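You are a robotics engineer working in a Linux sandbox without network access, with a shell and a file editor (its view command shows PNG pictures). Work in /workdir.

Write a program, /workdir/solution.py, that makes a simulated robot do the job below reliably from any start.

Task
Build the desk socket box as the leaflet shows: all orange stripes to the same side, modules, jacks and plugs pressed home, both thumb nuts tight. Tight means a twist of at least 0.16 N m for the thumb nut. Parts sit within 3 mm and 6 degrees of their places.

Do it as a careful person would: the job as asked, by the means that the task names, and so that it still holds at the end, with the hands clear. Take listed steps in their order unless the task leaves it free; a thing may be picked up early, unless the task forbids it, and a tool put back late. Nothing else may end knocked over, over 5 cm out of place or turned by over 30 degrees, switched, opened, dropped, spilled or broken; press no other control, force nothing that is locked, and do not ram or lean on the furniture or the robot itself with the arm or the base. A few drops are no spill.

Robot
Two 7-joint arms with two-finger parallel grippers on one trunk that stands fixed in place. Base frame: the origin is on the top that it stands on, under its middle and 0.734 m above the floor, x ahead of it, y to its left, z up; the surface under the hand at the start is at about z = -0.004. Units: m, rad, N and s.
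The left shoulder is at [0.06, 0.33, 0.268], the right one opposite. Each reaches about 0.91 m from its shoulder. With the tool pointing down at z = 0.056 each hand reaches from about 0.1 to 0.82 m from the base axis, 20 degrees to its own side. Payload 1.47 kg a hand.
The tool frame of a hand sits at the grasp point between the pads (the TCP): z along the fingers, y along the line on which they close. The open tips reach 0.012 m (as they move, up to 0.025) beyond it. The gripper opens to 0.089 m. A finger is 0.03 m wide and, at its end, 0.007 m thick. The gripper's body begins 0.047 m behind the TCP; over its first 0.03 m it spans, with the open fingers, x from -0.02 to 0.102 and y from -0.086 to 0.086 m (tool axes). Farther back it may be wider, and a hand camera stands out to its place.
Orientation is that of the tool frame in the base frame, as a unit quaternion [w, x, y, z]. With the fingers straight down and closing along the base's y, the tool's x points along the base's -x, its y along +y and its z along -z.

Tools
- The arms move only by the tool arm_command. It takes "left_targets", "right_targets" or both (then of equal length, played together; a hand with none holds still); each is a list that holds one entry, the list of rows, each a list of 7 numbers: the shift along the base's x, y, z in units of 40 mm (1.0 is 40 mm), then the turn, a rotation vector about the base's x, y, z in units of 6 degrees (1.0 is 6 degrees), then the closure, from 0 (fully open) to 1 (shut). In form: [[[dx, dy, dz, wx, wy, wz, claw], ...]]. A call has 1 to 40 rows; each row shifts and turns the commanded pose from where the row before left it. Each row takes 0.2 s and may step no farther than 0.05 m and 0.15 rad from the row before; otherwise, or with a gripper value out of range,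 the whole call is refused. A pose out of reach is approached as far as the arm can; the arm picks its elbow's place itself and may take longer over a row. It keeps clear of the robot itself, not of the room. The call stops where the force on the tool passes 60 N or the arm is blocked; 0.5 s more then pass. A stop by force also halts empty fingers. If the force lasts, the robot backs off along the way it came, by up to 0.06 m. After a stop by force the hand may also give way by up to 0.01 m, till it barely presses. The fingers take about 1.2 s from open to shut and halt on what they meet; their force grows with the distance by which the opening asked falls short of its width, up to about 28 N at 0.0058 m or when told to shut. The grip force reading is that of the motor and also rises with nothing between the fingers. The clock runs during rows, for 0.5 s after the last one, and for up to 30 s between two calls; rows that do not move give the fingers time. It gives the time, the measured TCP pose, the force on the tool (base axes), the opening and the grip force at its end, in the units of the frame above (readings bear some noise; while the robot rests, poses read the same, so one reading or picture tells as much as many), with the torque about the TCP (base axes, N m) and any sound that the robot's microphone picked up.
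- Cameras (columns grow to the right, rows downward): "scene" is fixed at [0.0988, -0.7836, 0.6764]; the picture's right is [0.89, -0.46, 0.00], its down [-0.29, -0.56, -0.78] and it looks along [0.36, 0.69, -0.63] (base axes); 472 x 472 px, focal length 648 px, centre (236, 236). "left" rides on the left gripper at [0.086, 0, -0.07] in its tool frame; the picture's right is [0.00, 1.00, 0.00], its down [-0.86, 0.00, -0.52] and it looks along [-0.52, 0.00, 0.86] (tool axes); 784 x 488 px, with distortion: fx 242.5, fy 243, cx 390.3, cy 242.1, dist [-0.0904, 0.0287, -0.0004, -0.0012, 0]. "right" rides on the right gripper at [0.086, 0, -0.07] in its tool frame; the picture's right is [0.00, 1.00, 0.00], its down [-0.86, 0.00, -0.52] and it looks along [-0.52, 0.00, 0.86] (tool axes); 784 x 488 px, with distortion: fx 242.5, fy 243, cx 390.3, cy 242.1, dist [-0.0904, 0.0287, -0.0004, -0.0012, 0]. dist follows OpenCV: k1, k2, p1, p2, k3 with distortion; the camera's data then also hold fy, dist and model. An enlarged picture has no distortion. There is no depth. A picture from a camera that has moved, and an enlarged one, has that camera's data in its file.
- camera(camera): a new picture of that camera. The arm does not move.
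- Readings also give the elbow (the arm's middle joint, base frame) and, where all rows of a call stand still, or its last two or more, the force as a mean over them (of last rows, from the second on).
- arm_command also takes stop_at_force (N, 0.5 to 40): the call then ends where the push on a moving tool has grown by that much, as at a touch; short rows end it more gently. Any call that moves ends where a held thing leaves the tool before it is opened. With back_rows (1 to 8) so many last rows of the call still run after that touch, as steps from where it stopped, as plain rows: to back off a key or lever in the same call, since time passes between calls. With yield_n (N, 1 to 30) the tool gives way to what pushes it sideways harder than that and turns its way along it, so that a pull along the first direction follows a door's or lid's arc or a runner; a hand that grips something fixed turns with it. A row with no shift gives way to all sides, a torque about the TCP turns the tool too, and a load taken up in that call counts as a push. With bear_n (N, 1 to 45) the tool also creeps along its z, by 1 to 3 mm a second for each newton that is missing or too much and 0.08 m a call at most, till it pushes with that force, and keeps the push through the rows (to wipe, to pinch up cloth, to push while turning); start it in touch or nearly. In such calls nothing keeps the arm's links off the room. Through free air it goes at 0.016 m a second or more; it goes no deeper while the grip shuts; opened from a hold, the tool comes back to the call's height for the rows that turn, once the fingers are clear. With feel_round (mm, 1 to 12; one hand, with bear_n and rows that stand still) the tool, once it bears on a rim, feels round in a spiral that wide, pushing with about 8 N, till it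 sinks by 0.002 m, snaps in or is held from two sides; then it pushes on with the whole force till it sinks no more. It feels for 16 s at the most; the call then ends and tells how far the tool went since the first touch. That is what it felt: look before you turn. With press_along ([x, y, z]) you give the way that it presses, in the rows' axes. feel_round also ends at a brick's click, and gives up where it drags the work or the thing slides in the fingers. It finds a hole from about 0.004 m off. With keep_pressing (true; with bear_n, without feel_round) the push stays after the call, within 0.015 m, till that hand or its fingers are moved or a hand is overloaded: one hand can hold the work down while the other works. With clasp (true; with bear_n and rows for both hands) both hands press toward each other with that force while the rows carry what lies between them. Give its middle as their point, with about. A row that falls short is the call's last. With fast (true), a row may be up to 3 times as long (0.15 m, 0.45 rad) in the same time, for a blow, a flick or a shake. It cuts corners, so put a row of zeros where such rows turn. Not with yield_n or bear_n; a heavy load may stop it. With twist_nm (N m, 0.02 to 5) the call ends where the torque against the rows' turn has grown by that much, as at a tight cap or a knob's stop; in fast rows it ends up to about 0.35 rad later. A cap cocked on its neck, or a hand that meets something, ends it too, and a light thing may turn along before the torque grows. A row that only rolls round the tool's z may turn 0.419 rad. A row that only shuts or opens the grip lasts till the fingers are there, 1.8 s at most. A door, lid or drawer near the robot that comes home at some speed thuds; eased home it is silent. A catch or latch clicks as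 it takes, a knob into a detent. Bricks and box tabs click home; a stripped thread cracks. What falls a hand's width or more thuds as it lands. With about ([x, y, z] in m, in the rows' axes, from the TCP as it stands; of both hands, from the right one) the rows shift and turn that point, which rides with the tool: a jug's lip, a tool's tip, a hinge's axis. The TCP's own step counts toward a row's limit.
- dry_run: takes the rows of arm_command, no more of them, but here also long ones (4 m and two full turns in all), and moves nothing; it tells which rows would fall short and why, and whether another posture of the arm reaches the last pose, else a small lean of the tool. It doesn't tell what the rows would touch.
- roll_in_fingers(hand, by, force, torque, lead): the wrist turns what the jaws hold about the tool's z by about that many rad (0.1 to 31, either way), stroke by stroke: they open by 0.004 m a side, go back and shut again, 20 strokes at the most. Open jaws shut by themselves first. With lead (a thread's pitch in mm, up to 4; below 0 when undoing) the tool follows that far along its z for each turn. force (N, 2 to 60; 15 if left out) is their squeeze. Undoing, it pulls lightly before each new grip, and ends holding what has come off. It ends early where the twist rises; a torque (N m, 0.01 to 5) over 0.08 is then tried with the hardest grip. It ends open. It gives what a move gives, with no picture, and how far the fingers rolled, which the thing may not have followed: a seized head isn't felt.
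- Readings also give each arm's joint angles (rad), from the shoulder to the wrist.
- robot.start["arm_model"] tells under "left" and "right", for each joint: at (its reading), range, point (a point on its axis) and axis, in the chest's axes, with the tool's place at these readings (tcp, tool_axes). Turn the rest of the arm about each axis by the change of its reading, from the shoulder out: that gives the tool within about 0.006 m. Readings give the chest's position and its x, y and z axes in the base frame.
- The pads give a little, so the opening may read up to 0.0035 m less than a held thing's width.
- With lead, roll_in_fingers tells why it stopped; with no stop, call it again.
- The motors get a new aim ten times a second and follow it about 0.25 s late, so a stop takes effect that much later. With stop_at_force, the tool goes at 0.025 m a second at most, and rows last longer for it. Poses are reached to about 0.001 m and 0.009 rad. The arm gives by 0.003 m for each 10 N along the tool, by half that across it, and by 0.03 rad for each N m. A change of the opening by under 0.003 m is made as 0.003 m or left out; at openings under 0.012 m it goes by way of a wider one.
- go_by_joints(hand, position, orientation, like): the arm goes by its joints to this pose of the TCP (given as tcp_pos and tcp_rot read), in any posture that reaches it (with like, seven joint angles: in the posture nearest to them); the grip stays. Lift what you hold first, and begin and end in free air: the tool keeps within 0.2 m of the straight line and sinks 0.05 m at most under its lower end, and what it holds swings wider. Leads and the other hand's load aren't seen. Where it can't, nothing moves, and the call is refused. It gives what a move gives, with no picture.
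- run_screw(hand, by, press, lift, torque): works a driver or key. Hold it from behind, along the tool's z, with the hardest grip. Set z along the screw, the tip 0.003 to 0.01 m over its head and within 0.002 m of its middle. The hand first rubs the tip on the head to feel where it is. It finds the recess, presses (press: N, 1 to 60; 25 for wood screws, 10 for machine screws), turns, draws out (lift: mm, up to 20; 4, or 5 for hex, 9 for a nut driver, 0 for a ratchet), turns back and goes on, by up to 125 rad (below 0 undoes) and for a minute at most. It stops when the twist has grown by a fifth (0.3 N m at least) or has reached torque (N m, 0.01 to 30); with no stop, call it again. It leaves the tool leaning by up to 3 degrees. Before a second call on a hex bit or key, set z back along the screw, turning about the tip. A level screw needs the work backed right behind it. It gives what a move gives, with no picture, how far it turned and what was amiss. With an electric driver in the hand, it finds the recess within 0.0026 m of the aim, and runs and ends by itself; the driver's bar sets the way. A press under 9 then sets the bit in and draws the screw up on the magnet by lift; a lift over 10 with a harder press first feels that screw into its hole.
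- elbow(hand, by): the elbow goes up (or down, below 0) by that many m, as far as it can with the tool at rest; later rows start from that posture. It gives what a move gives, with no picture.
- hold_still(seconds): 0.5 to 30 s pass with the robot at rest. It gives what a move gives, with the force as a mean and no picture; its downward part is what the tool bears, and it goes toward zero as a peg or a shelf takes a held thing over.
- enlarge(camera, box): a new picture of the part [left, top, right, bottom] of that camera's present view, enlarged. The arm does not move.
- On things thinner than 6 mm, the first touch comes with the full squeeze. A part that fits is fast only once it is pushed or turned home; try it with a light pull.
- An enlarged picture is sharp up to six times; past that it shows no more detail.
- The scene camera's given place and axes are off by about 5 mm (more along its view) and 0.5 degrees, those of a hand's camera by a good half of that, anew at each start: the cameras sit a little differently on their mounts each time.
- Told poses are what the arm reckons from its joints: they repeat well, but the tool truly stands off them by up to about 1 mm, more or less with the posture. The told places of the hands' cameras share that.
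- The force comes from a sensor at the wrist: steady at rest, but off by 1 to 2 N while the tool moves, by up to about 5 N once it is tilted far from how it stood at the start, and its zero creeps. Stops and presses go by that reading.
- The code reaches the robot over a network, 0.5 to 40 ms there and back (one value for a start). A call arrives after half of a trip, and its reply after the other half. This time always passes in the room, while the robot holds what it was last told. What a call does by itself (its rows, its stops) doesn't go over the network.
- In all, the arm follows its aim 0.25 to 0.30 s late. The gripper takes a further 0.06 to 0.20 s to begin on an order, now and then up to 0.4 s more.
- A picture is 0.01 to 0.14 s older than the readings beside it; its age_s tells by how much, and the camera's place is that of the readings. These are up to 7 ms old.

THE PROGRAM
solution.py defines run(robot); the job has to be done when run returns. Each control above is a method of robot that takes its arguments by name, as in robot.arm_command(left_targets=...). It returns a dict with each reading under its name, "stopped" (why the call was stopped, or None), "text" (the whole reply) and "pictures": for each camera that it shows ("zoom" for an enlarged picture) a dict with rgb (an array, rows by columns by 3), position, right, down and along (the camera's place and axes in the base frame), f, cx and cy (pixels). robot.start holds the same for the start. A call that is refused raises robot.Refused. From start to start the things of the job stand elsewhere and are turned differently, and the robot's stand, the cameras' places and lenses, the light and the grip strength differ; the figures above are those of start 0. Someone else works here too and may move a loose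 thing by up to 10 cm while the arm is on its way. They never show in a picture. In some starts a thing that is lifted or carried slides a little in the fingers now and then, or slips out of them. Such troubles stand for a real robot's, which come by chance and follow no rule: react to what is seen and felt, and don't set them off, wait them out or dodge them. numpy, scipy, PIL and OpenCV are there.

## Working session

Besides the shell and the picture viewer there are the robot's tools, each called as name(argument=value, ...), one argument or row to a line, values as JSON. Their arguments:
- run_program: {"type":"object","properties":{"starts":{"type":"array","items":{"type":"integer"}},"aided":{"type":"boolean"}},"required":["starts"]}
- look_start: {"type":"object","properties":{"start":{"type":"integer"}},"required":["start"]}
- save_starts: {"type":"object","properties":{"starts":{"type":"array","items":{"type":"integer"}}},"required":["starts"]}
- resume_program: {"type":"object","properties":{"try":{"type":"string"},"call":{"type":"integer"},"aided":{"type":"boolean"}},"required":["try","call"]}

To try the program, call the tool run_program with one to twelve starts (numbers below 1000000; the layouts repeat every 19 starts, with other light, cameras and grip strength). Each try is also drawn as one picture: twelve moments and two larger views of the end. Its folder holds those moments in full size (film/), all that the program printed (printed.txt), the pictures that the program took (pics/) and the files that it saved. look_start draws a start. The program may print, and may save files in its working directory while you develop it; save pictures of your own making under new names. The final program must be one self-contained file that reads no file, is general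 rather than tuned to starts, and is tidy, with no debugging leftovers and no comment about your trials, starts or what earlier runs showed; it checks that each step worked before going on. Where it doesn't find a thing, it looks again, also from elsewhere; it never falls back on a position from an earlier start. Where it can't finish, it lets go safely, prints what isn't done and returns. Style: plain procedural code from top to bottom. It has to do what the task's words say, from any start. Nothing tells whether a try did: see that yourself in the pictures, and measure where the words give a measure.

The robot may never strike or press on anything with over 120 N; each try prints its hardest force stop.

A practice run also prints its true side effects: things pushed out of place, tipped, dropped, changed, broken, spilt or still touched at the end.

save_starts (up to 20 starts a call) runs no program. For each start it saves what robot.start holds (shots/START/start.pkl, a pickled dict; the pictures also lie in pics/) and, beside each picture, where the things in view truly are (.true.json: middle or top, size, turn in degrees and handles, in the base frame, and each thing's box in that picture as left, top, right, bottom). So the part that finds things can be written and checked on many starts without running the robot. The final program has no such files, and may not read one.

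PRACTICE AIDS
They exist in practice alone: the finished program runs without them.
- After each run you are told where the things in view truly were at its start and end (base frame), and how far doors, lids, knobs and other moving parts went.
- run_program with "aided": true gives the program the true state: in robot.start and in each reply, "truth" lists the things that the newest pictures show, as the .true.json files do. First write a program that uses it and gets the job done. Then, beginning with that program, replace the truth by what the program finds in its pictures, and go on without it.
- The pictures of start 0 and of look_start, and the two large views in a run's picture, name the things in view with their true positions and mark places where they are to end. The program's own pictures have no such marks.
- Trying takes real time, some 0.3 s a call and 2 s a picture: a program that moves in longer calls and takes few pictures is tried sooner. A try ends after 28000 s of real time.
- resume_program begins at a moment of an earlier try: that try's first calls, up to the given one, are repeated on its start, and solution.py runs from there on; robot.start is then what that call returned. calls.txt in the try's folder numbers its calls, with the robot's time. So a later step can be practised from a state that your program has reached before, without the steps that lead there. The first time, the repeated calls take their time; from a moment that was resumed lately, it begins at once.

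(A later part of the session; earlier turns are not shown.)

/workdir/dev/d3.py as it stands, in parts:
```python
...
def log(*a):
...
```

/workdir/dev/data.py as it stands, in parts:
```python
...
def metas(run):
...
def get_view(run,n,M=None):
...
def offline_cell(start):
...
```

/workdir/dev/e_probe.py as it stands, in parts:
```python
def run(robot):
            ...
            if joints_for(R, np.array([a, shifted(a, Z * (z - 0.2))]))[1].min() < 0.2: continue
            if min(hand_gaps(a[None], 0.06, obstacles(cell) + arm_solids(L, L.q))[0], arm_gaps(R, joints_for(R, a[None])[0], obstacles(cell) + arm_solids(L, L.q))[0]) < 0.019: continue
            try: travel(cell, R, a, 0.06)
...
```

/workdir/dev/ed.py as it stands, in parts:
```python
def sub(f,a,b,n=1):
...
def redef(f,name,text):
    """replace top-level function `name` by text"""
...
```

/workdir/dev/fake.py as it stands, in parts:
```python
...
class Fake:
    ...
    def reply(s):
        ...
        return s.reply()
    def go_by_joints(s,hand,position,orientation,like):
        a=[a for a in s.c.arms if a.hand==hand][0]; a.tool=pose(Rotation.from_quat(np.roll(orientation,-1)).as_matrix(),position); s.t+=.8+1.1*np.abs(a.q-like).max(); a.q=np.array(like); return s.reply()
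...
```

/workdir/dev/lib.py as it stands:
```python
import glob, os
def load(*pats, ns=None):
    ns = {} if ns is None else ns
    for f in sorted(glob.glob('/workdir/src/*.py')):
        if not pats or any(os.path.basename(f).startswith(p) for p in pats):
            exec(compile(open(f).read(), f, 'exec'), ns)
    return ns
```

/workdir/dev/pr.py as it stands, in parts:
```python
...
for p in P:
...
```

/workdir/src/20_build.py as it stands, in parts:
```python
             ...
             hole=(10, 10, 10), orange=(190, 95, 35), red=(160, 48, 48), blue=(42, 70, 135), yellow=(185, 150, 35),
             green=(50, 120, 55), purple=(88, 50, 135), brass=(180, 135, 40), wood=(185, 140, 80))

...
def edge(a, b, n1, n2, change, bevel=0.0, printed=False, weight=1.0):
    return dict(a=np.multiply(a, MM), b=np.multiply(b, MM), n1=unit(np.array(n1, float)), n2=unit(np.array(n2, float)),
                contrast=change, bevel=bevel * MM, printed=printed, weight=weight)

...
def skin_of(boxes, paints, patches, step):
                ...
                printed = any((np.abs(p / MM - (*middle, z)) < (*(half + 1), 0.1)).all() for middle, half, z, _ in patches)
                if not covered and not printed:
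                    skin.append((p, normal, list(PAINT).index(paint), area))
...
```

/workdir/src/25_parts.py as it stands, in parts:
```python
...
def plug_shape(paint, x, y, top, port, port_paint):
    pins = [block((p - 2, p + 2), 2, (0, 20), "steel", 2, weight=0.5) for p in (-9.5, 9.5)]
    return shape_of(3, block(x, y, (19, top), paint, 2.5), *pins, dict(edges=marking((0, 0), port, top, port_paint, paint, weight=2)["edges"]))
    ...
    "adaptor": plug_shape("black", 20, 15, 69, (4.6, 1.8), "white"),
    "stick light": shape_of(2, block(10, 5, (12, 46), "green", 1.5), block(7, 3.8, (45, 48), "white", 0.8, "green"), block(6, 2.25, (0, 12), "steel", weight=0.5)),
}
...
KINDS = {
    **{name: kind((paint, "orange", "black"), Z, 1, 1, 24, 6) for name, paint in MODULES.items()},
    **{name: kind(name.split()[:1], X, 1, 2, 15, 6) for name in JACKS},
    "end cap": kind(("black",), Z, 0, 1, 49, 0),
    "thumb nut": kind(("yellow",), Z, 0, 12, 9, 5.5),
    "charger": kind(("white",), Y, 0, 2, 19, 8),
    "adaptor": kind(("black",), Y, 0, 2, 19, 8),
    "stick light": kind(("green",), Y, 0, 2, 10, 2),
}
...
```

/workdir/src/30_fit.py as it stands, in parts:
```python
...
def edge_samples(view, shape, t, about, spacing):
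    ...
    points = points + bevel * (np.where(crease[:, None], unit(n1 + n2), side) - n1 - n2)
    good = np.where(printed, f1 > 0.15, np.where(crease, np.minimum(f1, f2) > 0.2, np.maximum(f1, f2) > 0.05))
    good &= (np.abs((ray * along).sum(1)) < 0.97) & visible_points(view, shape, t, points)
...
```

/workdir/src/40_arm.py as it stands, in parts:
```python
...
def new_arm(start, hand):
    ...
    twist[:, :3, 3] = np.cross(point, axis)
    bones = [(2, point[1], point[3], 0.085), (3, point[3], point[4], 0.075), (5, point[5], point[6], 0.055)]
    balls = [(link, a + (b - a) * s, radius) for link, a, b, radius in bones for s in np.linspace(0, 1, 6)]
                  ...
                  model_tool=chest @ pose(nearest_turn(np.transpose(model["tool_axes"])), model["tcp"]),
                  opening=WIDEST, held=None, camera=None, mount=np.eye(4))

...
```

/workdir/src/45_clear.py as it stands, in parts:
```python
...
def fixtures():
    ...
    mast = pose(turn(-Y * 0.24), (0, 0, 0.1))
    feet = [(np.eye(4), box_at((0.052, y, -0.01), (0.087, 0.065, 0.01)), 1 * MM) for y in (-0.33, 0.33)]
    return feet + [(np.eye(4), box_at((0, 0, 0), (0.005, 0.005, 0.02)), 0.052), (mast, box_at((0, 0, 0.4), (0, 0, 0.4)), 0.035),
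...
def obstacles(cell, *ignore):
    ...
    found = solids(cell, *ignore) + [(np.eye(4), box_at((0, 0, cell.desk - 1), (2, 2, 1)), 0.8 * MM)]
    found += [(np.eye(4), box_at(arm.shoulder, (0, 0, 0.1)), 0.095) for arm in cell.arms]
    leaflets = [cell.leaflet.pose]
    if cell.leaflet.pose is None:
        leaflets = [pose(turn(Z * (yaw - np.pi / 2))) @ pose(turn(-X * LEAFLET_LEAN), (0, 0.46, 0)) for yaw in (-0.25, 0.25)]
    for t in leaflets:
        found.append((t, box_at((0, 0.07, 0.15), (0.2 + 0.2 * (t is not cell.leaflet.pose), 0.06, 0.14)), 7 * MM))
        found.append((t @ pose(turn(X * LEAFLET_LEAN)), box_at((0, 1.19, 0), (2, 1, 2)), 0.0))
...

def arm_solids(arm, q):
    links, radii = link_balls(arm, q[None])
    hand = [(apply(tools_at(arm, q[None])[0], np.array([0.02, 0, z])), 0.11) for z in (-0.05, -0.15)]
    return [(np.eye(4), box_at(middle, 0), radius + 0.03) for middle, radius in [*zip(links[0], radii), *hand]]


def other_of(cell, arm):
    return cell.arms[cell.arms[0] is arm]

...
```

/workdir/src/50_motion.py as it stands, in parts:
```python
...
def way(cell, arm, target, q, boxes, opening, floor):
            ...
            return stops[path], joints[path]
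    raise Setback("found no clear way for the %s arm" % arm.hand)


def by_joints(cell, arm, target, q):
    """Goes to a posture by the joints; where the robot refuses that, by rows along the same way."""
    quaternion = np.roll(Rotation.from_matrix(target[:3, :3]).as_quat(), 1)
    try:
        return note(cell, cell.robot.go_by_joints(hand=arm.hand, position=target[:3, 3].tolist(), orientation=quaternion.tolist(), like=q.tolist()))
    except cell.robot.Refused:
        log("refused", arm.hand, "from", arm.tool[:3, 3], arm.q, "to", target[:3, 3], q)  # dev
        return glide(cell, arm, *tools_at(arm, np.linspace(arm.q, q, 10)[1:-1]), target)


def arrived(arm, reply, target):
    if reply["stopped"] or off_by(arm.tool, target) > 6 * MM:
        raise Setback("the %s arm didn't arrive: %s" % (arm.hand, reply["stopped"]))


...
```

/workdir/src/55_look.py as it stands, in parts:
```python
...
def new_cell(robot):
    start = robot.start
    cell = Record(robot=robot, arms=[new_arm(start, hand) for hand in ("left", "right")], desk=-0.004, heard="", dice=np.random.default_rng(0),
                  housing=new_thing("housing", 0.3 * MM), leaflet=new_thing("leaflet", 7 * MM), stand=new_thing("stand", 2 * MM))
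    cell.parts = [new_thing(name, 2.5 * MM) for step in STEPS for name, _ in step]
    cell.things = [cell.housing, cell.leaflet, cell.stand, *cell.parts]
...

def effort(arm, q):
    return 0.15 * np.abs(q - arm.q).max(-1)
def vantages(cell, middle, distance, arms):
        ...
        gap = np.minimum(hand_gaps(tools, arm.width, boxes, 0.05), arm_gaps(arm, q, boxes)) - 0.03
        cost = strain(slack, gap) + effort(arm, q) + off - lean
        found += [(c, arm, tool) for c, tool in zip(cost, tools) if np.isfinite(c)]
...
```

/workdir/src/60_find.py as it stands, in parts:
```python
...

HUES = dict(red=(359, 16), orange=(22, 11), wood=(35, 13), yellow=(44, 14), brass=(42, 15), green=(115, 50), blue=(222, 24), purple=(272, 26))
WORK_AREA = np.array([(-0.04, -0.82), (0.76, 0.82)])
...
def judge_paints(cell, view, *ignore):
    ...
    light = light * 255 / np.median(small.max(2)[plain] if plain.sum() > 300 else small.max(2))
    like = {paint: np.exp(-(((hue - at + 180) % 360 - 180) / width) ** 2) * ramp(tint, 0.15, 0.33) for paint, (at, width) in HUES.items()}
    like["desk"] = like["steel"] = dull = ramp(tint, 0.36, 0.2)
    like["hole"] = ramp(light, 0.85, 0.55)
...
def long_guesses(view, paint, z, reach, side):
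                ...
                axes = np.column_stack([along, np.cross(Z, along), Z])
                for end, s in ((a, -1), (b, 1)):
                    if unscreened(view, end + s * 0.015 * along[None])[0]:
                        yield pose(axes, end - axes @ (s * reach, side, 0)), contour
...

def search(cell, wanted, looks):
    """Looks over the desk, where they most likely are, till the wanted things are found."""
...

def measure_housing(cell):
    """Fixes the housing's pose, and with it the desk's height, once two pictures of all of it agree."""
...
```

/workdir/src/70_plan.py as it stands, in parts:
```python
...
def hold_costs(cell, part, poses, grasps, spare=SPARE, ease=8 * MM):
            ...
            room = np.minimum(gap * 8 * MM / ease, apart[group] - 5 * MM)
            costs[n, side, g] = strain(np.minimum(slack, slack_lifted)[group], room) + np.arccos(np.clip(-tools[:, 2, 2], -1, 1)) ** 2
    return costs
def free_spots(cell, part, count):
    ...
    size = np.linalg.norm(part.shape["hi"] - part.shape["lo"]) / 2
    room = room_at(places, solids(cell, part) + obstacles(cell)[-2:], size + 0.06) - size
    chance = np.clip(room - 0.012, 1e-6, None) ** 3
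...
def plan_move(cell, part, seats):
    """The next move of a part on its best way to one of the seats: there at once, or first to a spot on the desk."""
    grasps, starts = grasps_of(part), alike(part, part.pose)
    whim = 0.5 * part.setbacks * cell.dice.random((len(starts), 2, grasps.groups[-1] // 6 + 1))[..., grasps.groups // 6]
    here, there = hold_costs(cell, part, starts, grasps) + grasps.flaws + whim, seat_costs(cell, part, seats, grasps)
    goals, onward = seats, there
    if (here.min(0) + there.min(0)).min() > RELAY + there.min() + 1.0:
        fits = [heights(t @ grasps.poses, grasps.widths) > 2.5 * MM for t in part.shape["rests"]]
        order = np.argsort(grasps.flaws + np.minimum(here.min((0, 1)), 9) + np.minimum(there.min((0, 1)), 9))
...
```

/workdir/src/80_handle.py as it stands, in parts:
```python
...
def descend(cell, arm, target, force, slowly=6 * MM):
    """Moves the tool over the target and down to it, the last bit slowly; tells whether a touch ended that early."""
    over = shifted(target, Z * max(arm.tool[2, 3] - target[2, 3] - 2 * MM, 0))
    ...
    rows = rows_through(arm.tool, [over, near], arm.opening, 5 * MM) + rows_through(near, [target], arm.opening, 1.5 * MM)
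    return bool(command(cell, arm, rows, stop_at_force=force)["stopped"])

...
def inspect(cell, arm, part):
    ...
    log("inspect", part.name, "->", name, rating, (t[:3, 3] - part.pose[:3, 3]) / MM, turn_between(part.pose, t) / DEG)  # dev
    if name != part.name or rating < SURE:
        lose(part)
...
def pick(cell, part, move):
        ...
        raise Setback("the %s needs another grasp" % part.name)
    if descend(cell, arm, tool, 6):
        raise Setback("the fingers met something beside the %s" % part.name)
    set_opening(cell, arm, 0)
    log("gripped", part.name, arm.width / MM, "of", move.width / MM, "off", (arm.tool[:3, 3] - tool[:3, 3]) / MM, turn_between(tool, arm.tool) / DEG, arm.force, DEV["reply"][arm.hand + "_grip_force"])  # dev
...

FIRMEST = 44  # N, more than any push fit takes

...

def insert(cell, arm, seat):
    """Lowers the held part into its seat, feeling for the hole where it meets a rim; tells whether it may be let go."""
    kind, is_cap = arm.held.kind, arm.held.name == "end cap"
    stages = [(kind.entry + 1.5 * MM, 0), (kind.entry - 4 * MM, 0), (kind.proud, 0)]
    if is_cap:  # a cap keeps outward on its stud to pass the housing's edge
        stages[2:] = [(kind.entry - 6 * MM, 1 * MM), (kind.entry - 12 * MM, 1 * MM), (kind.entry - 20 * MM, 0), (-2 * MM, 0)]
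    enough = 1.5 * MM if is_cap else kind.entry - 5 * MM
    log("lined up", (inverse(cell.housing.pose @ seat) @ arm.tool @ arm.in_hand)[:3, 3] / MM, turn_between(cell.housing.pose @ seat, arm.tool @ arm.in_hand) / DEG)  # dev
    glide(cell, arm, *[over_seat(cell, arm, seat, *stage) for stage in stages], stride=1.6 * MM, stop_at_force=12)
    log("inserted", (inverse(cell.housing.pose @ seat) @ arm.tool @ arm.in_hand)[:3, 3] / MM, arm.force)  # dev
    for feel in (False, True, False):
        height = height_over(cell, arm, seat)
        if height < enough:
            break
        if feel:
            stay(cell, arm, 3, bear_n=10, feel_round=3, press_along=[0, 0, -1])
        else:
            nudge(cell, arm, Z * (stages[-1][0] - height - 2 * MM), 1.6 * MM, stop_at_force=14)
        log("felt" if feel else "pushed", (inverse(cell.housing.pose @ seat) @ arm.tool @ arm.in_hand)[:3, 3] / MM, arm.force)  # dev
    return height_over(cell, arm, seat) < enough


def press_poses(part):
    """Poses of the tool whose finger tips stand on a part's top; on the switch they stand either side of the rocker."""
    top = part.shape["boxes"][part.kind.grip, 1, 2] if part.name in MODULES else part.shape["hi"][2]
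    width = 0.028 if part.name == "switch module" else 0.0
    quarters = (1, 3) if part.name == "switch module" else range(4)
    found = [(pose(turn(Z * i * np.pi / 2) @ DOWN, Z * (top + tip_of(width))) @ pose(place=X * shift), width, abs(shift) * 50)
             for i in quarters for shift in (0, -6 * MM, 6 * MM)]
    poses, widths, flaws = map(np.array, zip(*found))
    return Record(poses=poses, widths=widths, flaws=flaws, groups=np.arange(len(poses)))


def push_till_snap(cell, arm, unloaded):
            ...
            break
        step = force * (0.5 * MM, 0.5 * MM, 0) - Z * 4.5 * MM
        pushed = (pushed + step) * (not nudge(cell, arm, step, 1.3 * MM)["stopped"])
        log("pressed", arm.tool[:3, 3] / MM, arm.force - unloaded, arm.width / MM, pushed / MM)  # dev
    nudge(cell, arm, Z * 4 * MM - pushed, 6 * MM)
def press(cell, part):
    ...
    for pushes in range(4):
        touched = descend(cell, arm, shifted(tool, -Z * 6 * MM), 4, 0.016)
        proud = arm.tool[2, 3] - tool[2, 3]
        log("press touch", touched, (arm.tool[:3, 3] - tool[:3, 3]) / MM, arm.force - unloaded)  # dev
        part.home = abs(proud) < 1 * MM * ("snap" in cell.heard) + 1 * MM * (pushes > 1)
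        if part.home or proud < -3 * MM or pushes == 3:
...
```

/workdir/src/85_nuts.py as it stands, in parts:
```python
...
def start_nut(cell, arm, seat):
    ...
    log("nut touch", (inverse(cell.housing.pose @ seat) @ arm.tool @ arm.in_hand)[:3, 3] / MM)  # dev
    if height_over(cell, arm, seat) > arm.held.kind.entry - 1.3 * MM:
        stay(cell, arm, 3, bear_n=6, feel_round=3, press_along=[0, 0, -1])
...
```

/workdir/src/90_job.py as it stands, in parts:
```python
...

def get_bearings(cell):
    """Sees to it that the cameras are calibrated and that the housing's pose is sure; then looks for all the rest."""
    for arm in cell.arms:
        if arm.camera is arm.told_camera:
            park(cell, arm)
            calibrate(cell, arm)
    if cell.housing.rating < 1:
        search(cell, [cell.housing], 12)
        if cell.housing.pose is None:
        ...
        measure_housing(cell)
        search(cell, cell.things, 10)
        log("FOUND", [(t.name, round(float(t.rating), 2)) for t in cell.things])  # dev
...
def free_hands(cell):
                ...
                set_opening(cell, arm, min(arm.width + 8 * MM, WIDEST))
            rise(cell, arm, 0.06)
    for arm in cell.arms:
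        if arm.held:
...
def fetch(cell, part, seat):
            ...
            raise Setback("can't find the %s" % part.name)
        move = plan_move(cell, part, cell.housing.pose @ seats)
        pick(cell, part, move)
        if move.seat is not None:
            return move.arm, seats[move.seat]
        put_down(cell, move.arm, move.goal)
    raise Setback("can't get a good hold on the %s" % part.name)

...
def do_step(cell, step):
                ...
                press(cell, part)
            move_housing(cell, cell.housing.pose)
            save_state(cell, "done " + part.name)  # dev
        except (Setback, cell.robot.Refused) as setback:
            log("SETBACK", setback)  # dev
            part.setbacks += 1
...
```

View /workdir/v/a.png

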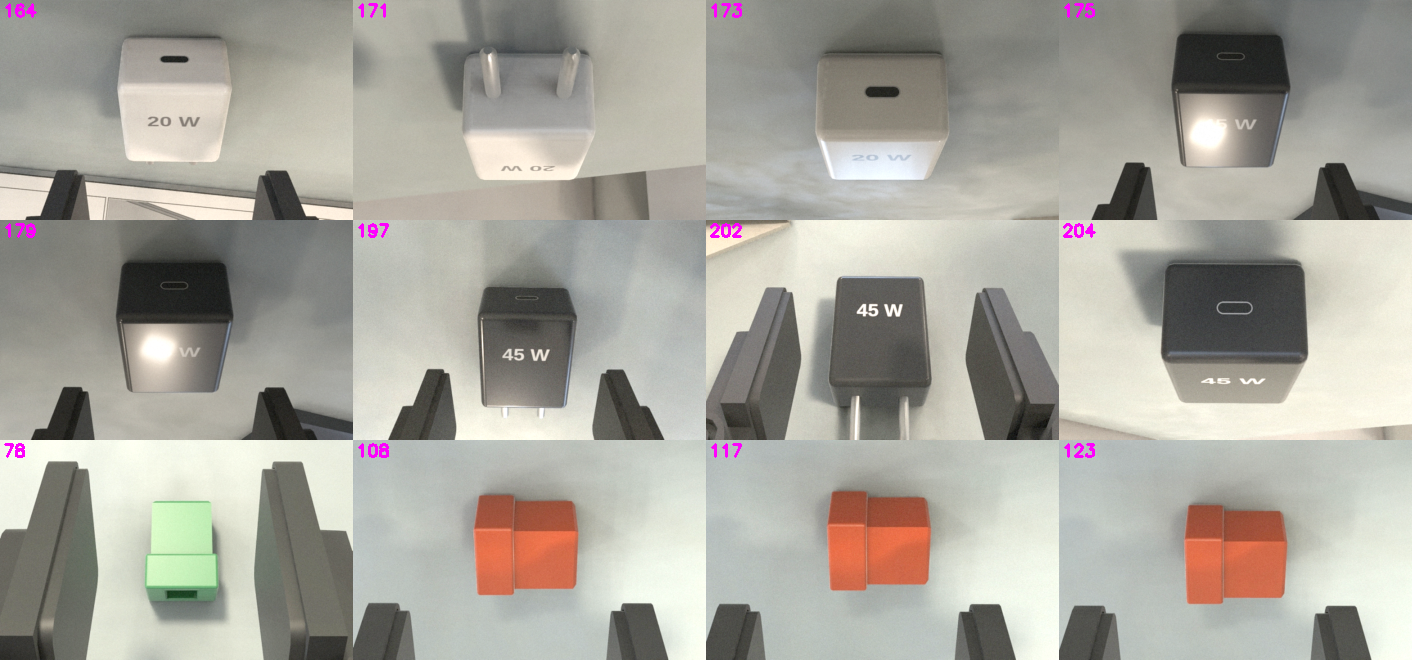

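```bash
cd /workdir
cat > /tmp/f.py <<'E'
exec(open('/workdir/dev/data.py').read())
import json
c=offline_cell(0); R=c.arms[1]
for r in (.17,.18,.19,.2,.21,.22,.24):
    t=pose(turn(Z*np.pi)@DOWN,(0.06+r,-.33,.08)); q,s=joints_for(R,t[None]); print(r,q[0,[1,3,5]],s,end='; ')
print()
for s in range(19):
    T={}
    for f in glob.glob('/workdir/shots/%d/pics/*.true.json'%s):
        j=json.load(open(f))
        for t in j if isinstance(j,list) else j['things']: T[t['name'],tuple(t['centre'])]=t
    h=[t for t in T.values() if 'housing' in t['name']][0]; a=[v for k,v in h.items() if 'turn' in k or 'yaw' in k][0]*DEG
    d=lambda p:[round(float(np.linalg.norm((p-x.shoulder)[:2])),3) for x in c.arms]
    print(s,[d(np.array(h['centre'])+e*.1586*np.array([np.cos(a),np.sin(a),0])) for e in(-1,1)],[(t['name'][:8],min(d(np.array(t['centre'])))) for t in T.values() if min(d(np.array(t['centre'])))<.17])
E
python3 /tmp/f.py; cat > dev/hue.py <<'E'
exec(open('/workdir/dev/data.py').read())
names=list(PAINT)
for run in sorted(glob.glob('/workdir/runs/%s*'%sys.argv[1])):
    M=metas(run); S={}
    for n in range(8,min(len(M),60)):
        v=get_view(run,n,M); hsv=cv2.cvtColor(v['levels'][0]/255,cv2.COLOR_RGB2HSV)
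        for name,t in M[n]['things']:
            if t is None or name=='leaflet': continue
            k=SHAPES[name]['skin']; P=apply(t,k['points']); ok=visible_points(v,SHAPES[name],t,P)&(facing(v,P,k['normals']@t[:3,:3].T)>.3)
            px=project(v,P[ok]).round().astype(int)
            for p in set(k['paints'][ok]):
                if names[p] in HUES and (k['paints'][ok]==p).sum()>3:
                    h=hsv[px[:,1],px[:,0]][k['paints'][ok]==p]; at=HUES[names[p]][0]
                    if np.median(h[:,1])>.15: S.setdefault(names[p],[]).append((np.median((h[:,0]-at+180)%360-180)+at,np.median(h[:,1])))
    print(run[-2:],' '.join('%s %d..%d/%.2f'%(p[:3],*np.percentile(np.array(S[p])[:,0],(12,88)),np.percentile(np.array(S[p])[:,1],12)) for p in HUES if p in S))
E
python3 dev/hue.py 028; python3 dev/hue.py 013
```

```text
0.17 [-1.081  3.239  0.983] [-0.08]; 0.18 [-0.981  3.209  0.914] [-0.05]; 0.19 [-0.893  3.178  0.857] [-0.019]; 0.2 [-0.814  3.147  0.808] [0.012]; 0.21 [-0.743  3.116  0.768] [0.043]; 0.22 [-0.677  3.085  0.734] [0.074]; 0.24 [-0.562  3.022  0.682] [0.137]; 
0 [[0.576, 0.368], [0.479, 0.181]] []
1 [[0.365, 0.553], [0.566, 0.287]] [('end cap', 0.144), ('end cap', 0.167)]
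2 [[0.41, 0.444], [0.679, 0.268]] [('charging', 0.169)]
3 [[0.308, 0.667], [0.438, 0.367]] [('socket m', 0.132)]
4 [[0.361, 0.61], [0.535, 0.34]] [('socket m', 0.154), ('tablet c', 0.167)]
5 [[0.517, 0.338], [0.776, 0.207]] [('network ', 0.164)]
6 [[0.627, 0.228], [0.374, 0.463]] [('tablet c', 0.165)]
7 [[0.362, 0.435], [0.631, 0.197]] []
8 [[0.362, 0.427], [0.663, 0.281]] [('socket m', 0.157)]
9 [[0.331, 0.463], [0.609, 0.24]] []
10 [[0.758, 0.281], [0.48, 0.392]] [('end cap', 0.133), ('thumb nu', 0.164)]
11 [[0.717, 0.256], [0.423, 0.386]] [('phone mo', 0.159), ('network ', 0.124)]
12 [[0.257, 0.508], [0.558, 0.322]] [('socket m', 0.144)]
13 [[0.302, 0.546], [0.561, 0.324]] []
14 [[0.362, 0.368], [0.648, 0.108]] []
15 [[0.61, 0.358], [0.332, 0.525]] [('phone mo', 0.167), ('network ', 0.164), ('tablet c', 0.141)]
16 [[0.333, 0.458], [0.635, 0.312]] [('network ', 0.111)]
17 [[0.297, 0.606], [0.476, 0.31]] [('socket m', 0.161), ('charging', 0.159)]
18 [[0.44, 0.437], [0.717, 0.306]] []
19 red 355..357/0.62 ora 16..20/0.59 woo 29..36/0.36 yel 40..44/0.68 bra 39..43/0.76 gre 101..121/0.46 blu 218..221/0.52 pur 267..271/0.37
21 red 354..361/0.57 ora 14..21/0.54 woo 31..31/0.38 yel 43..44/0.69 bra 35..38/0.61 gre 113..124/0.35 blu 218..221/0.47 pur 270..327/0.47
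22 red 361..368/0.59 ora 21..27/0.64 woo 35..37/0.41 yel 44..45/0.64 bra 41..43/0.75 gre 99..126/0.32 blu 224..226/0.55 pur 269..272/0.42
23 red 364..366/0.67 ora 12..26/0.48 woo 34..34/0.40 yel 51..51/0.75 bra 43..43/0.82 gre 116..127/0.51 blu 220..238/0.48 pur 251..274/0.38
24 red 351..354/0.62 ora 10..19/0.60 woo 27..27/0.37 yel 39..41/0.70 bra 39..40/0.75 gre 88..121/0.32 blu 216..222/0.45 pur 266..277/0.45
25 red 362..370/0.60 ora 21..27/0.61 woo 33..34/0.42 yel 48..50/0.51 bra 40..41/0.73 gre 111..134/0.41 blu 225..227/0.49 pur 275..278/0.38
t1 red 362..364/0.50 ora 21..26/0.64 woo 31..32/0.46 yel 46..46/0.78 bra 38..39/0.77 gre 106..117/0.34 blu 219..219/0.61 pur 272..274/0.48
13 red 362..364/0.60 ora 22..23/0.70 woo 34..34/0.41 yel 44..44/0.72 bra 42..43/0.66 gre 107..118/0.33 pur 270..271/0.45
15 red 356..359/0.55 ora 18..20/0.61 woo 37..38/0.44 yel 44..44/0.69 bra 42..45/0.73 gre 105..121/0.36 blu 220..220/0.50 pur 272..276/0.45
16 red 361..366/0.59 ora 21..24/0.59 woo 35..36/0.39 bra 39..41/0.68 gre 118..125/0.37 blu 224..225/0.46 pur 269..275/0.42
17 red 355..363/0.63 ora 15..22/0.60 woo 32..33/0.37 yel 43..44/0.70 bra 39..41/0.78 gre 96..121/0.41 blu 217..219/0.50 pur 270..277/0.41
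18 red 363..365/0.63 ora 17..22/0.62 woo 34..34/0.45 yel 45..46/0.70 bra 43..46/0.72 gre 122..126/0.47 blu 221..221/0.68 pur 274..274/0.45
t2 red 354..361/0.43 ora 15..21/0.50 woo 31..32/0.40 yel 40..40/0.70 bra 38..53/0.40 gre 112..113/0.42 blu 221..230/0.27 pur 267..270/0.32
t4 red 362..367/0.62 ora 22..25/0.59 woo 35..36/0.45 yel 43..44/0.71 bra 38..39/0.71 gre 98..126/0.34 blu 225..226/0.44 pur 270..275/0.37
t6 red 358..362/0.63 ora 17..22/0.56 woo 32..33/0.44 yel 42..43/0.73 bra 37..39/0.70 gre 118..125/0.38 blu 221..225/0.43 pur 268..272/0.41
t7 red 358..359/0.61 ora 17..22/0.55 woo 31..33/0.42 yel 39..40/0.47 bra 34..37/0.74 gre 97..115/0.38 blu 219..223/0.49 pur 263..270/0.37
```

```bash
cd /workdir
cat > /tmp/e.py <<'E'
exec(open('/workdir/dev/ed.py').read())
# --- guard
sub('40','(3, point[3], point[4], 0.075)','(3, point[3], point[4], 0.06)')
sub('40','opening=WIDEST, held=None, camera=None, mount=np.eye(4))','opening=WIDEST, held=None, failed=[])')
sub('45','''box_at(arm.shoulder, (0, 0, 0.1)), 0.095)''','''box_at(arm.shoulder, (0, 0, 0.14)), 0.07)''')
sub('45','(0.087, 0.065, 0.01)), 1 * MM)','(0.087, 0.065, 0.01)), 3 * MM)')
redef('45','arm_solids','''
def arm_solids(arm, q):
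    """The room that the robot keeps free round an arm."""
    links, radii = link_balls(arm, q[None])
    hand = [(apply(tools_at(arm, q[None])[0], np.array([0.02, 0, z])), 0.1) for z in (-0.05, -0.15)]
    upper = [(middle, 0.11) for middle in links[0, :6:2]]
    return [(np.eye(4), box_at(middle, 0), radius + 0.04) for middle, radius in [*zip(links[0], radii), *hand, *upper]]
''')
sub('50','''    if reply["stopped"] or off_by(arm.tool, target) > 6 * MM:
''','''    if reply["stopped"] or off_by(arm.tool, target) > 6 * MM:
        arm.failed.append(target)
''')
sub('50','''    raise Setback("found no clear way''','''    arm.failed.append(target)
    raise Setback("found no clear way''')
redef('50','by_joints','''
def by_joints(cell, arm, target, q):
    """Goes to a posture by the joints; where the robot refuses that, by rows along the same way if those get there."""
    quaternion = np.roll(Rotation.from_matrix(target[:3, :3]).as_quat(), 1)
    try:
        return note(cell, cell.robot.go_by_joints(hand=arm.hand, position=target[:3, 3].tolist(), orientation=quaternion.tolist(), like=q.tolist()))
    except cell.robot.Refused:
        rows = rows_through(arm.tool, [*tools_at(arm, np.linspace(arm.q, q, 8)[1:-1]), target], arm.opening, 0.045)
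        trial = cell.robot.dry_run(**{arm.hand + "_targets": [rows[:40]]})
        log("refused", arm.hand, "from", arm.tool[:3, 3], arm.q, "to", target[:3, 3], q, traceback.format_exc().split("\\n")[-2], trial["text"][-150:])  # dev
        return trial if "would fall short" in trial["text"] else command(cell, arm, rows)
''')
sub('55','''def effort(''','''def misgiving(arm, tools):
    """What it costs to try poses like those at which the arm has failed."""
    apart = [np.linalg.norm(tools[:, :2, 3] - t[:2, 3], axis=1) / 0.06 + np.linalg.norm(tools[:, :3, :3] - t[:3, :3], axis=(1, 2)) / 0.4
             for t in arm.failed]
    return sum(4 * np.exp(-distance ** 2) for distance in apart)


def effort(''')
sub('55','cost = strain(slack, gap) + effort(arm, q) + off - lean','cost = strain(slack, gap) + effort(arm, q) + misgiving(arm, tools) + off - lean')
sub('70','''            costs[n, side, g] = strain(np.minimum(slack, slack_lifted)[group], room) + np.arccos(np.clip(-tools[:, 2, 2], -1, 1)) ** 2''',
'''            lean = np.arccos(np.clip(-tools[:, 2, 2], -1, 1))
            costs[n, side, g] = strain(np.minimum(slack, slack_lifted)[group], room) + lean ** 2 + misgiving(arm, tools)''')
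sub('70','''    whim = 0.5 * part.setbacks * cell.dice.random((len(starts), 2, grasps.groups[-1] // 6 + 1))[..., grasps.groups // 6]
    here, there = hold_costs(cell, part, starts, grasps) + grasps.flaws + whim, seat_costs(cell, part, seats, grasps)
    goals, onward = seats, there
    if (''','''    here = hold_costs(cell, part, starts, grasps) + grasps.flaws
    goals, there = (seats, seat_costs(cell, part, seats, grasps)) if len(seats) else (starts, here)
    onward = there
    if len(seats) and (''')
sub('70','''"""The next move of a part on its best way to one of the seats: there at once, or first to a spot on the desk."""''','''"""The next move of a part on its best way to one of the seats, at once or by a spot on the desk; without seats, its best grasp."""''')
sub('70','''solids(cell, part) + obstacles(cell)[-2:], size''','''solids(cell, part) + obstacles(cell)[-2:] + cell.reserved, size''')
sub('55','desk=-0.004, heard="", dice=np.random.default_rng(0),\n                  housing','desk=-0.004, heard="", reserved=[],\n                  dice=np.random.default_rng(0), housing')
sub('55','''new_thing("housing", 0.3 * MM), leaflet''','''new_thing("housing", 0.3 * MM),
                  leaflet''')
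sub('80','''    if descend(cell, arm, tool, 6):
        raise Setback("the fingers met something beside the %s" % part.name)
''','''    arrived(arm, descend(cell, arm, tool, 6), tool, 3.5 * MM)
''')
sub('50','def arrived(arm, reply, target):','def arrived(arm, reply, target, within=6 * MM):')
sub('50','off_by(arm.tool, target) > 6 * MM:','off_by(arm.tool, target) > within:')
sub('80','''the last bit slowly; tells whether a touch ended that early."""''','''the last bit slowly, or till it touches something."""''')
sub('80','''    return bool(command(cell, arm, rows, stop_at_force=force)["stopped"])''','''    return command(cell, arm, rows, stop_at_force=force)''')
# --- colours, plugs
sub('60','HUES = dict(red=(359, 16), orange=(22, 11), wood=(35, 13), yellow=(44, 14), brass=(42, 15), green=(115, 50), blue=(222, 24), purple=(272, 26))',
 'HUES = dict(red=(359, 17), orange=(21, 13), wood=(33, 12), yellow=(45, 14), brass=(42, 14), green=(115, 45), blue=(222, 24), purple=(272, 26))')
sub('60','/ width) ** 2) * ramp(tint, 0.15, 0.33)','/ width) ** 4) * ramp(tint, 0.14, 0.28)')
sub('20','''                if not covered and not printed:''','''                if not covered and not printed and paint != "pin":''')
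sub('20','wood=(185, 140, 80))','wood=(185, 140, 80), pin=(150, 150, 150))')
sub('60','like["desk"] = like["steel"] = dull','like["desk"] = like["steel"] = like["pin"] = dull')
sub('25','2, (0, 20), "steel", 2, weight=0.5)','2, (0, 20), "pin", 2, weight=1.5)')
sub('25','(0, 12), "steel", weight=0.5)','(0, 12), "pin")')
sub('30','''np.where(crease, np.minimum(f1, f2) > 0.2, np.maximum(f1, f2) > 0.05))''','''np.where(crease, (np.minimum(f1, f2) > 0.2) & ~e["round"][k], np.maximum(f1, f2) > 0.05))''')
sub('20','''contrast=change, bevel=bevel * MM, printed=printed, weight=weight)''','''contrast=change, bevel=bevel * MM, round=bevel >= 2, printed=printed, weight=weight)''')
sub('80','if name != part.name or rating < SURE:','if name != part.name or rating < 0.7 * SURE:')
# --- leaflet
sub('60','''                for end, s in ((a, -1), (b, 1)):
                    if unscreened''','''                on_line = (ring[np.abs((ring - a) @ axes[:, 1]) < 8 * MM] - a) @ along
                for end, s in ((a + on_line.min() * along, -1), (a + on_line.max() * along, 1)):
                    if unscreened''')
sub('60','''def search(cell''','''def find_leaflet(cell):
    """Looks ahead from well back, where the leaflet can't be in the way, till its place is sure."""
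    for y in (0.0, 0.15, -0.15, 0.05, -0.05):
        if cell.leaflet.rating < 0.6:
            arm = go_and_look(cell, np.array([0.52, y, 0.05]), 0.48)
            take_in(cell, view_of(cell, arm, corners((0.42, y - 0.32, 0), (0.6, y + 0.32, 0.1))))
    if cell.leaflet.pose is None:
        raise Setback("can't find the leaflet")


def search(cell''')
sub('90','''    if cell.housing.rating < 1:
''','''    if cell.leaflet.pose is None:
        find_leaflet(cell)
    if cell.housing.rating < 1:
''')
# --- press
redef('80','press_poses','''
def press_poses(part):
    """Poses of the tool whose finger tips stand on the middle of a part's top; on the switch they stand either side of the rocker."""
    top = part.shape["boxes"][part.kind.grip, 1, 2] if part.name in MODULES else part.shape["hi"][2]
    width, yaws = (0.028, (90, 270)) if part.name == "switch module" else (0.0, range(0, 360, 30))
    stances = [(0, 0), (0, -6), (0, 6)] + [(lean, -12.5 * np.sign(lean)) for lean in (-40, -30, -20, -10, 10, 20, 30)]
    found = [(pose(turn(Z * yaw * DEG) @ DOWN @ turn(Y * lean * DEG), Z * (top + 3.5 * MM)) @ pose(place=(-x * MM, 0, 3.5 * MM - tip_of(width))),
              width, 0.01 * x ** 2 + 0.5 * (yaw % 90 > 0)) for yaw in yaws for lean, x in stances]
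    poses, widths, flaws = map(np.array, zip(*found))
    return Record(poses=poses, widths=widths, flaws=flaws, groups=np.arange(len(poses)))
''')
sub('80','FIRMEST = 44','FIRMEST = 47')
sub('80','''        step = force * (0.5 * MM, 0.5 * MM, 0) - Z * 4.5 * MM
''','''        step = force * (0.5 * MM, 0.5 * MM, 0) - Z * 4.5 * MM
        arm.opening = arm.width if arm.opening else 0.0  # loaded fingers are left as they stand
''')
sub('80','''        touched = descend(cell, arm, shifted(tool, -Z * 6 * MM), 4, 0.016)''','''        descend(cell, arm, shifted(tool, -Z * 6 * MM), 4, 0.016)''')
sub('80','log("press touch", touched,','log("press touch",')
sub('80','''abs(proud) < 1 * MM * ("snap" in cell.heard) + 1 * MM * (pushes > 1)''','''-3 * MM < proud < 2.2 * MM if "snap" in cell.heard else pushes > 1 and abs(proud) < 1 * MM''')
# --- insert
redef('25','kind','''
def kind(paints, lies, grip, turns, entry, proud, guided):
    """How a part shows and usually lies, the box to hold it by, in how many turns it is the same,
    and how far above its seat it enters, is best let go, and may be let go."""
    return Record(paints=paints, lies=lies, grip=grip, turns=turns, entry=entry * MM, proud=proud * MM, guided=guided * MM, grasps=None)
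''')
for a,b in (('1, 1, 24, 6)','1, 1, 24, 6, 15)'),('1, 2, 15, 6)','1, 2, 15, 6, 10)'),('0, 1, 49, 0)','0, 1, 49, 0, 1.5)'),('0, 12, 9, 5.5)','0, 12, 9, 5.5, 7.7)'),('0, 2, 10, 2)','0, 2, 10, 0, 2.5)')): sub('25',a,b)
sub('25','0, 2, 19, 8)','0, 2, 19, 8, 13)',0)
sub('85','arm.held.kind.entry - 1.3 * MM','arm.held.kind.guided')
redef('80','insert','''
def insert(cell, arm, seat):
    """Lowers the held part into its seat, feeling for the hole where it meets a rim; tells whether it may be let go."""
    kind = arm.held.kind
    stages = [(kind.entry + 1.5 * MM, 0), (kind.entry - 4 * MM, 0), (kind.proud, 0)]
    if arm.held.name == "end cap":  # a cap keeps outward on its stud to pass the housing's edge
        stages[2:] = [(kind.entry - 6 * MM, 1 * MM), (kind.entry - 12 * MM, 1 * MM), (kind.entry - 20 * MM, 0), (-2 * MM, 0)]
    log("lined up", (inverse(cell.housing.pose @ seat) @ arm.tool @ arm.in_hand)[:3, 3] / MM, turn_between(cell.housing.pose @ seat, arm.tool @ arm.in_hand) / DEG, "lean", np.arccos(-arm.tool[2, 2]) / DEG)  # dev
    glide(cell, arm, *[over_seat(cell, arm, seat, *stage) for stage in stages], stride=1.6 * MM, stop_at_force=12)
    log("inserted", (inverse(cell.housing.pose @ seat) @ arm.tool @ arm.in_hand)[:3, 3] / MM, arm.force)  # dev
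    for force in (14, 20, 26):
        height = height_over(cell, arm, seat)
        if height < kind.guided:
            break
        if force > 14 and height > kind.entry - 3 * MM:
            stay(cell, arm, 3, bear_n=10, feel_round=3, press_along=[0, 0, -1])
            log("felt", (inverse(cell.housing.pose @ seat) @ arm.tool @ arm.in_hand)[:3, 3] / MM, arm.force)  # dev
        else:
            nudge(cell, arm, Z * (stages[-1][0] - height - 0.4 * MM * (force - 10)), 1.6 * MM, stop_at_force=force)
            log("pushed", (inverse(cell.housing.pose @ seat) @ arm.tool @ arm.in_hand)[:3, 3] / MM, arm.force)  # dev
    return height_over(cell, arm, seat) < kind.guided
''')
# --- job
sub('90','''            rise(cell, arm, 0.06)
''','''            if "out of reach" in rise(cell, arm, 0.06)["text"]:
                nudge(cell, arm, 0.08 * unit((0.33, 0, 0.3) - arm.tool[:3, 3]), 0.01, stop_at_force=10)
''')
sub('90','''        move = plan_move(cell, part, cell.housing.pose @ seats)
''','''        try:
            move = plan_move(cell, part, cell.housing.pose @ seats)
        except Setback:
            clear_round(cell, part)
            raise
''')
sub('90','''            get_bearings(cell)
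''','''            get_bearings(cell)
            if cramped(cell, cell.housing.pose[None])[0] > 0.025:
                slide_housing(cell)
                get_bearings(cell)
''')
sub('90','''            move_housing(cell, cell.housing.pose)
''','''            move_housing(cell, cell.housing.pose)
            for arm in cell.arms:
                arm.failed.clear()
''')
sub('60','''        search(cell, cell.things, 10)''' if 0 else 'def measure_housing','def measure_housing')
E
python3 /tmp/e.py
cat > src/87_room.py <<'E'
# ---------------------------------------------------------------- making room

def loose_parts(cell):
    return [part for part in cell.parts if part.pose is not None and not part.seated]


def move_aside(cell, part):
    move = plan_move(cell, part, [])
    pick(cell, part, move)
    put_down(cell, move.arm, spot_for_load(cell, move.arm))


def movable_parts(cell):
    """The loose parts that lie on the desk."""
    return [part for part in loose_parts(cell) if bottom_of(part.shape, part.pose) < cell.desk + 6 * MM]


def clear_round(cell, part):
    """Moves one of the nearer neighbours of a hemmed-in part aside."""
    apart = {other: np.linalg.norm(centre_of(other) - centre_of(part)) for other in movable_parts(cell) if other is not part}
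    if min(apart.values(), default=1) < 0.13:
        move_aside(cell, min(apart, key=lambda other: apart[other] * cell.dice.uniform(1, 1.5)))


def cramped(cell, poses):
    """By how much the housing, at each of some poses, is too near the robot for an upright hand to work at ease."""
    spine = spread_over(poses, np.linspace(-STUD, STUD, 7)[:, None] * X * MM)
    posts = [(arm.shoulder, 0.26) for arm in cell.arms] + [(np.zeros(3), 0.16)]
    return np.max([radius - np.linalg.norm((spine - post)[..., :2], axis=2).min(1) for post, radius in posts], 0)


def plan_slide(cell):
    """The shortest slide that takes the housing into the open: the poses on its way, and the parts that lie in it."""
    start = cell.housing.pose
    steps = np.array([(x, y, 0, 0, 0, yaw) for x, y, _ in grid((-0.17, -0.17, 0), (0.17, 0.17, 0), 0.02) for yaw in np.arange(-24, 25, 6) * DEG])
    ways = np.array([[nudged(start, step * share, start[:3, 3]) for share in np.linspace(0, 1, 6)] for step in steps])
    ends = spread_over(ways[:, -1], np.array([-0.186 * X, 0.186 * X]))[..., :2]
    good = (cramped(cell, ways[:, -1]) < 0) & ((ends > (0.05, -0.5)) & (ends < (0.52, 0.4))).all((1, 2))
    steps, ways = steps[good], ways[good]
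    balls = np.array([(x, 0, 10, 40) for x in np.linspace(-150, 150, 11)] + [(x, y, 5, 12) for x in (-176, 176) for y in (-28, 28)]) * MM

    def meets(boxes):
        gap = gaps(ways.reshape(-1, 4, 4), balls[:, :3], balls[:, 3], boxes).reshape(len(ways), -1)
        return gap[:, 1:].min(1) < np.minimum(gap[:, 0], 8 * MM)

    movable = movable_parts(cell)
    blocked = np.array([meets([(part.pose, box, 0) for box in part.shape["boxes"]]) for part in movable]).reshape(len(movable), len(ways))
    costs = np.linalg.norm(steps * (1, 1, 0, 0, 0, 0.15), axis=1) + 0.05 * blocked.sum(0)
    costs[meets(solids(cell, cell.housing, *cell.parts))] = np.inf
    if not np.isfinite(costs).any():
        raise Setback("found no better place for the housing")
    best = np.argmin(costs)
    log("slide", steps[best], [part.name for part, hit in zip(movable, blocked[:, best]) if hit])  # dev
    return ways[best], [part for part, hit in zip(movable, blocked[:, best]) if hit]


def slide_housing(cell):
    """Takes the housing by its sides and slides it clear of the robot's feet."""
    housing, width = cell.housing, 0.066
    poses, in_the_way = plan_slide(cell)
    cell.reserved = [(t, housing.shape["boxes"][0], 0.015) for t in poses]
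    for part in in_the_way:
        move_aside(cell, part)
    cell.reserved = []
    found = [pose(turn(Z * yaw) @ DOWN @ turn(Y * lean * DEG), (x * MM, 0, 0.03)) @ pose(place=-Z * tip_of(width))
             for yaw in (0, np.pi) for lean in (-30, -15, 0, 15) for x in range(-96, 97, 24)]
    grasps = Record(poses=np.array(found), widths=np.full(len(found), width), groups=np.arange(len(found)))
    costs = hold_costs(cell, housing, poses, grasps).max(0) + 15 * np.abs(grasps.poses[:, 0, 3])
    side, best = np.unravel_index(np.argmin(costs), costs.shape)
    if np.isinf(costs[side, best]):
        clear_round(cell, housing)
        raise Setback("found no hold on the housing")
    arm, tools = cell.arms[side], poses @ grasps.poses[best]
    reach(cell, arm, shifted(tools[0], Z * 0.05), width + SPARE)
    housing.rating = SURE
    arrived(arm, descend(cell, arm, tools[0], 6), tools[0])
    set_opening(cell, arm, 0)
    glide(cell, arm, *tools[1:], stride=5 * MM, stop_at_force=20)
    log("slid", arm.width, arm.force, off_by(arm.tool, tools[-1]))  # dev
    move_housing(cell, arm.tool @ inverse(grasps.poses[best]))
    set_opening(cell, arm, width + SPARE)
    rise(cell, arm, 0.05)
E
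cat > /tmp/f.py <<'E'
__name__='x'; exec(open('/workdir/dev/pr.py').read())
for t in c.things: t.pose=None
c.leaflet.pose=pose(place=(5,5,0)); c.desk=-.1
for k in ('other','own','mast'):
    out=[]
    for p in P:
        if p['why']=='none' or p['kind']!=k: continue
        t=shifted(p['a'],-p['d']*0.008*(p['row']-1))[None]; q,s=joints_for(R,t,p['q']); B=obstacles(c)+arm_solids(L,p['ql'])
        out.append(int(1000*min(hand_gaps(t,.06,B,.05)[0],arm_gaps(R,q,B)[0])) if s[0]>.06 else -99)
    print(k,sorted(out)[::-1][:22],np.median(out))
E
python3 /tmp/f.py; cat dev/d3.py
```

```text
other [-4, -5, -10, -12, -12, -12, -12, -12, -13, -14, -14, -15, -15, -15, -16, -16, -16, -17, -18, -18, -18, -19] -21.0
own [2, -12, -34, -40, -43, -43, -46, -47, -61, -66, -67, -69, -72, -73, -74, -76, -84, -88, -99, -99, -99, -99] -75.0
mast [-7, -8, -20, -20, -21, -22, -23, -26, -28, -28, -28, -28, -33, -37, -43, -99] -27.0
exec(open('/workdir/dev/data.py').read())
verbose=os.environ.get('V')
def log(*a):
    if verbose and not isinstance(a[0],dict): print(*[round(float(v),2) if isinstance(v,(float,np.floating)) else v for v in a])
def compare(c,T):
    out=[]
    for p in c.things:
        if p.pose is None: out.append('%s MISSING'%p.name); continue
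        x=apply(p.pose,(p.shape['lo']+p.shape['hi'])/2); t=min(T,key=lambda t:np.linalg.norm(x[:2]-t['centre'][:2])); d=np.linalg.norm(x[:2]-t['centre'][:2])
        dy=abs(wrap(np.arctan2(p.pose[1,0],p.pose[0,0])-t['yaw']*DEG))/DEG if t['tilt']<5 and 'nut' not in p.name and 'light' not in p.name else 0
        ok=p.name.split()[-1] in t['name'] and d<.004 and dy<4
        out.append('%.0f'%(100*p.rating) if ok or p.name in('leaflet','stand') or 'nut' in p.name and d>.03 else '[%s %.2f ?%s %.0fmm %.0fdeg]'%(p.name,p.rating,t['name'],d/MM,dy))
    return ' '.join(out)
for s in map(int,sys.argv[1:]):
    run=f'runs/013_start{s}'; M=metas(run); c=offline_cell(s); T=list(pickle.load(open(run+'/truth.pkl','rb')).values()); ims=[]; t0=time.time()
    d=pickle.load(open(glob.glob(run+'/state/*.pkl')[0],'rb')); c.housing.pose=d['things'][0]['pose']; c.housing.rating=1; c.desk=d['desk']
    for n in range(8,len(M)+1):
        v=attach(c,get_view(run,n,M)); log('view',n); take_in(c,v); im=image(v); v['frames']=v['frames'][:0]
        for p in c.things:
            if p.pose is not None: draw(v,p.shape,p.pose,im,r=2)
        cv2.putText(im,str(n),(10,40),0,1,(0,255,255),2); ims.append(im)
        if all(p.pose is not None for p in c.things): break
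    print(s,n,'%.0fs'%(time.time()-t0),'desk %.1f'%(c.desk/MM),T[0]['foot_top_z'][0],compare(c,T))
    sheet(ims[:12],3,.62,'v/s%d.png'%s)
```

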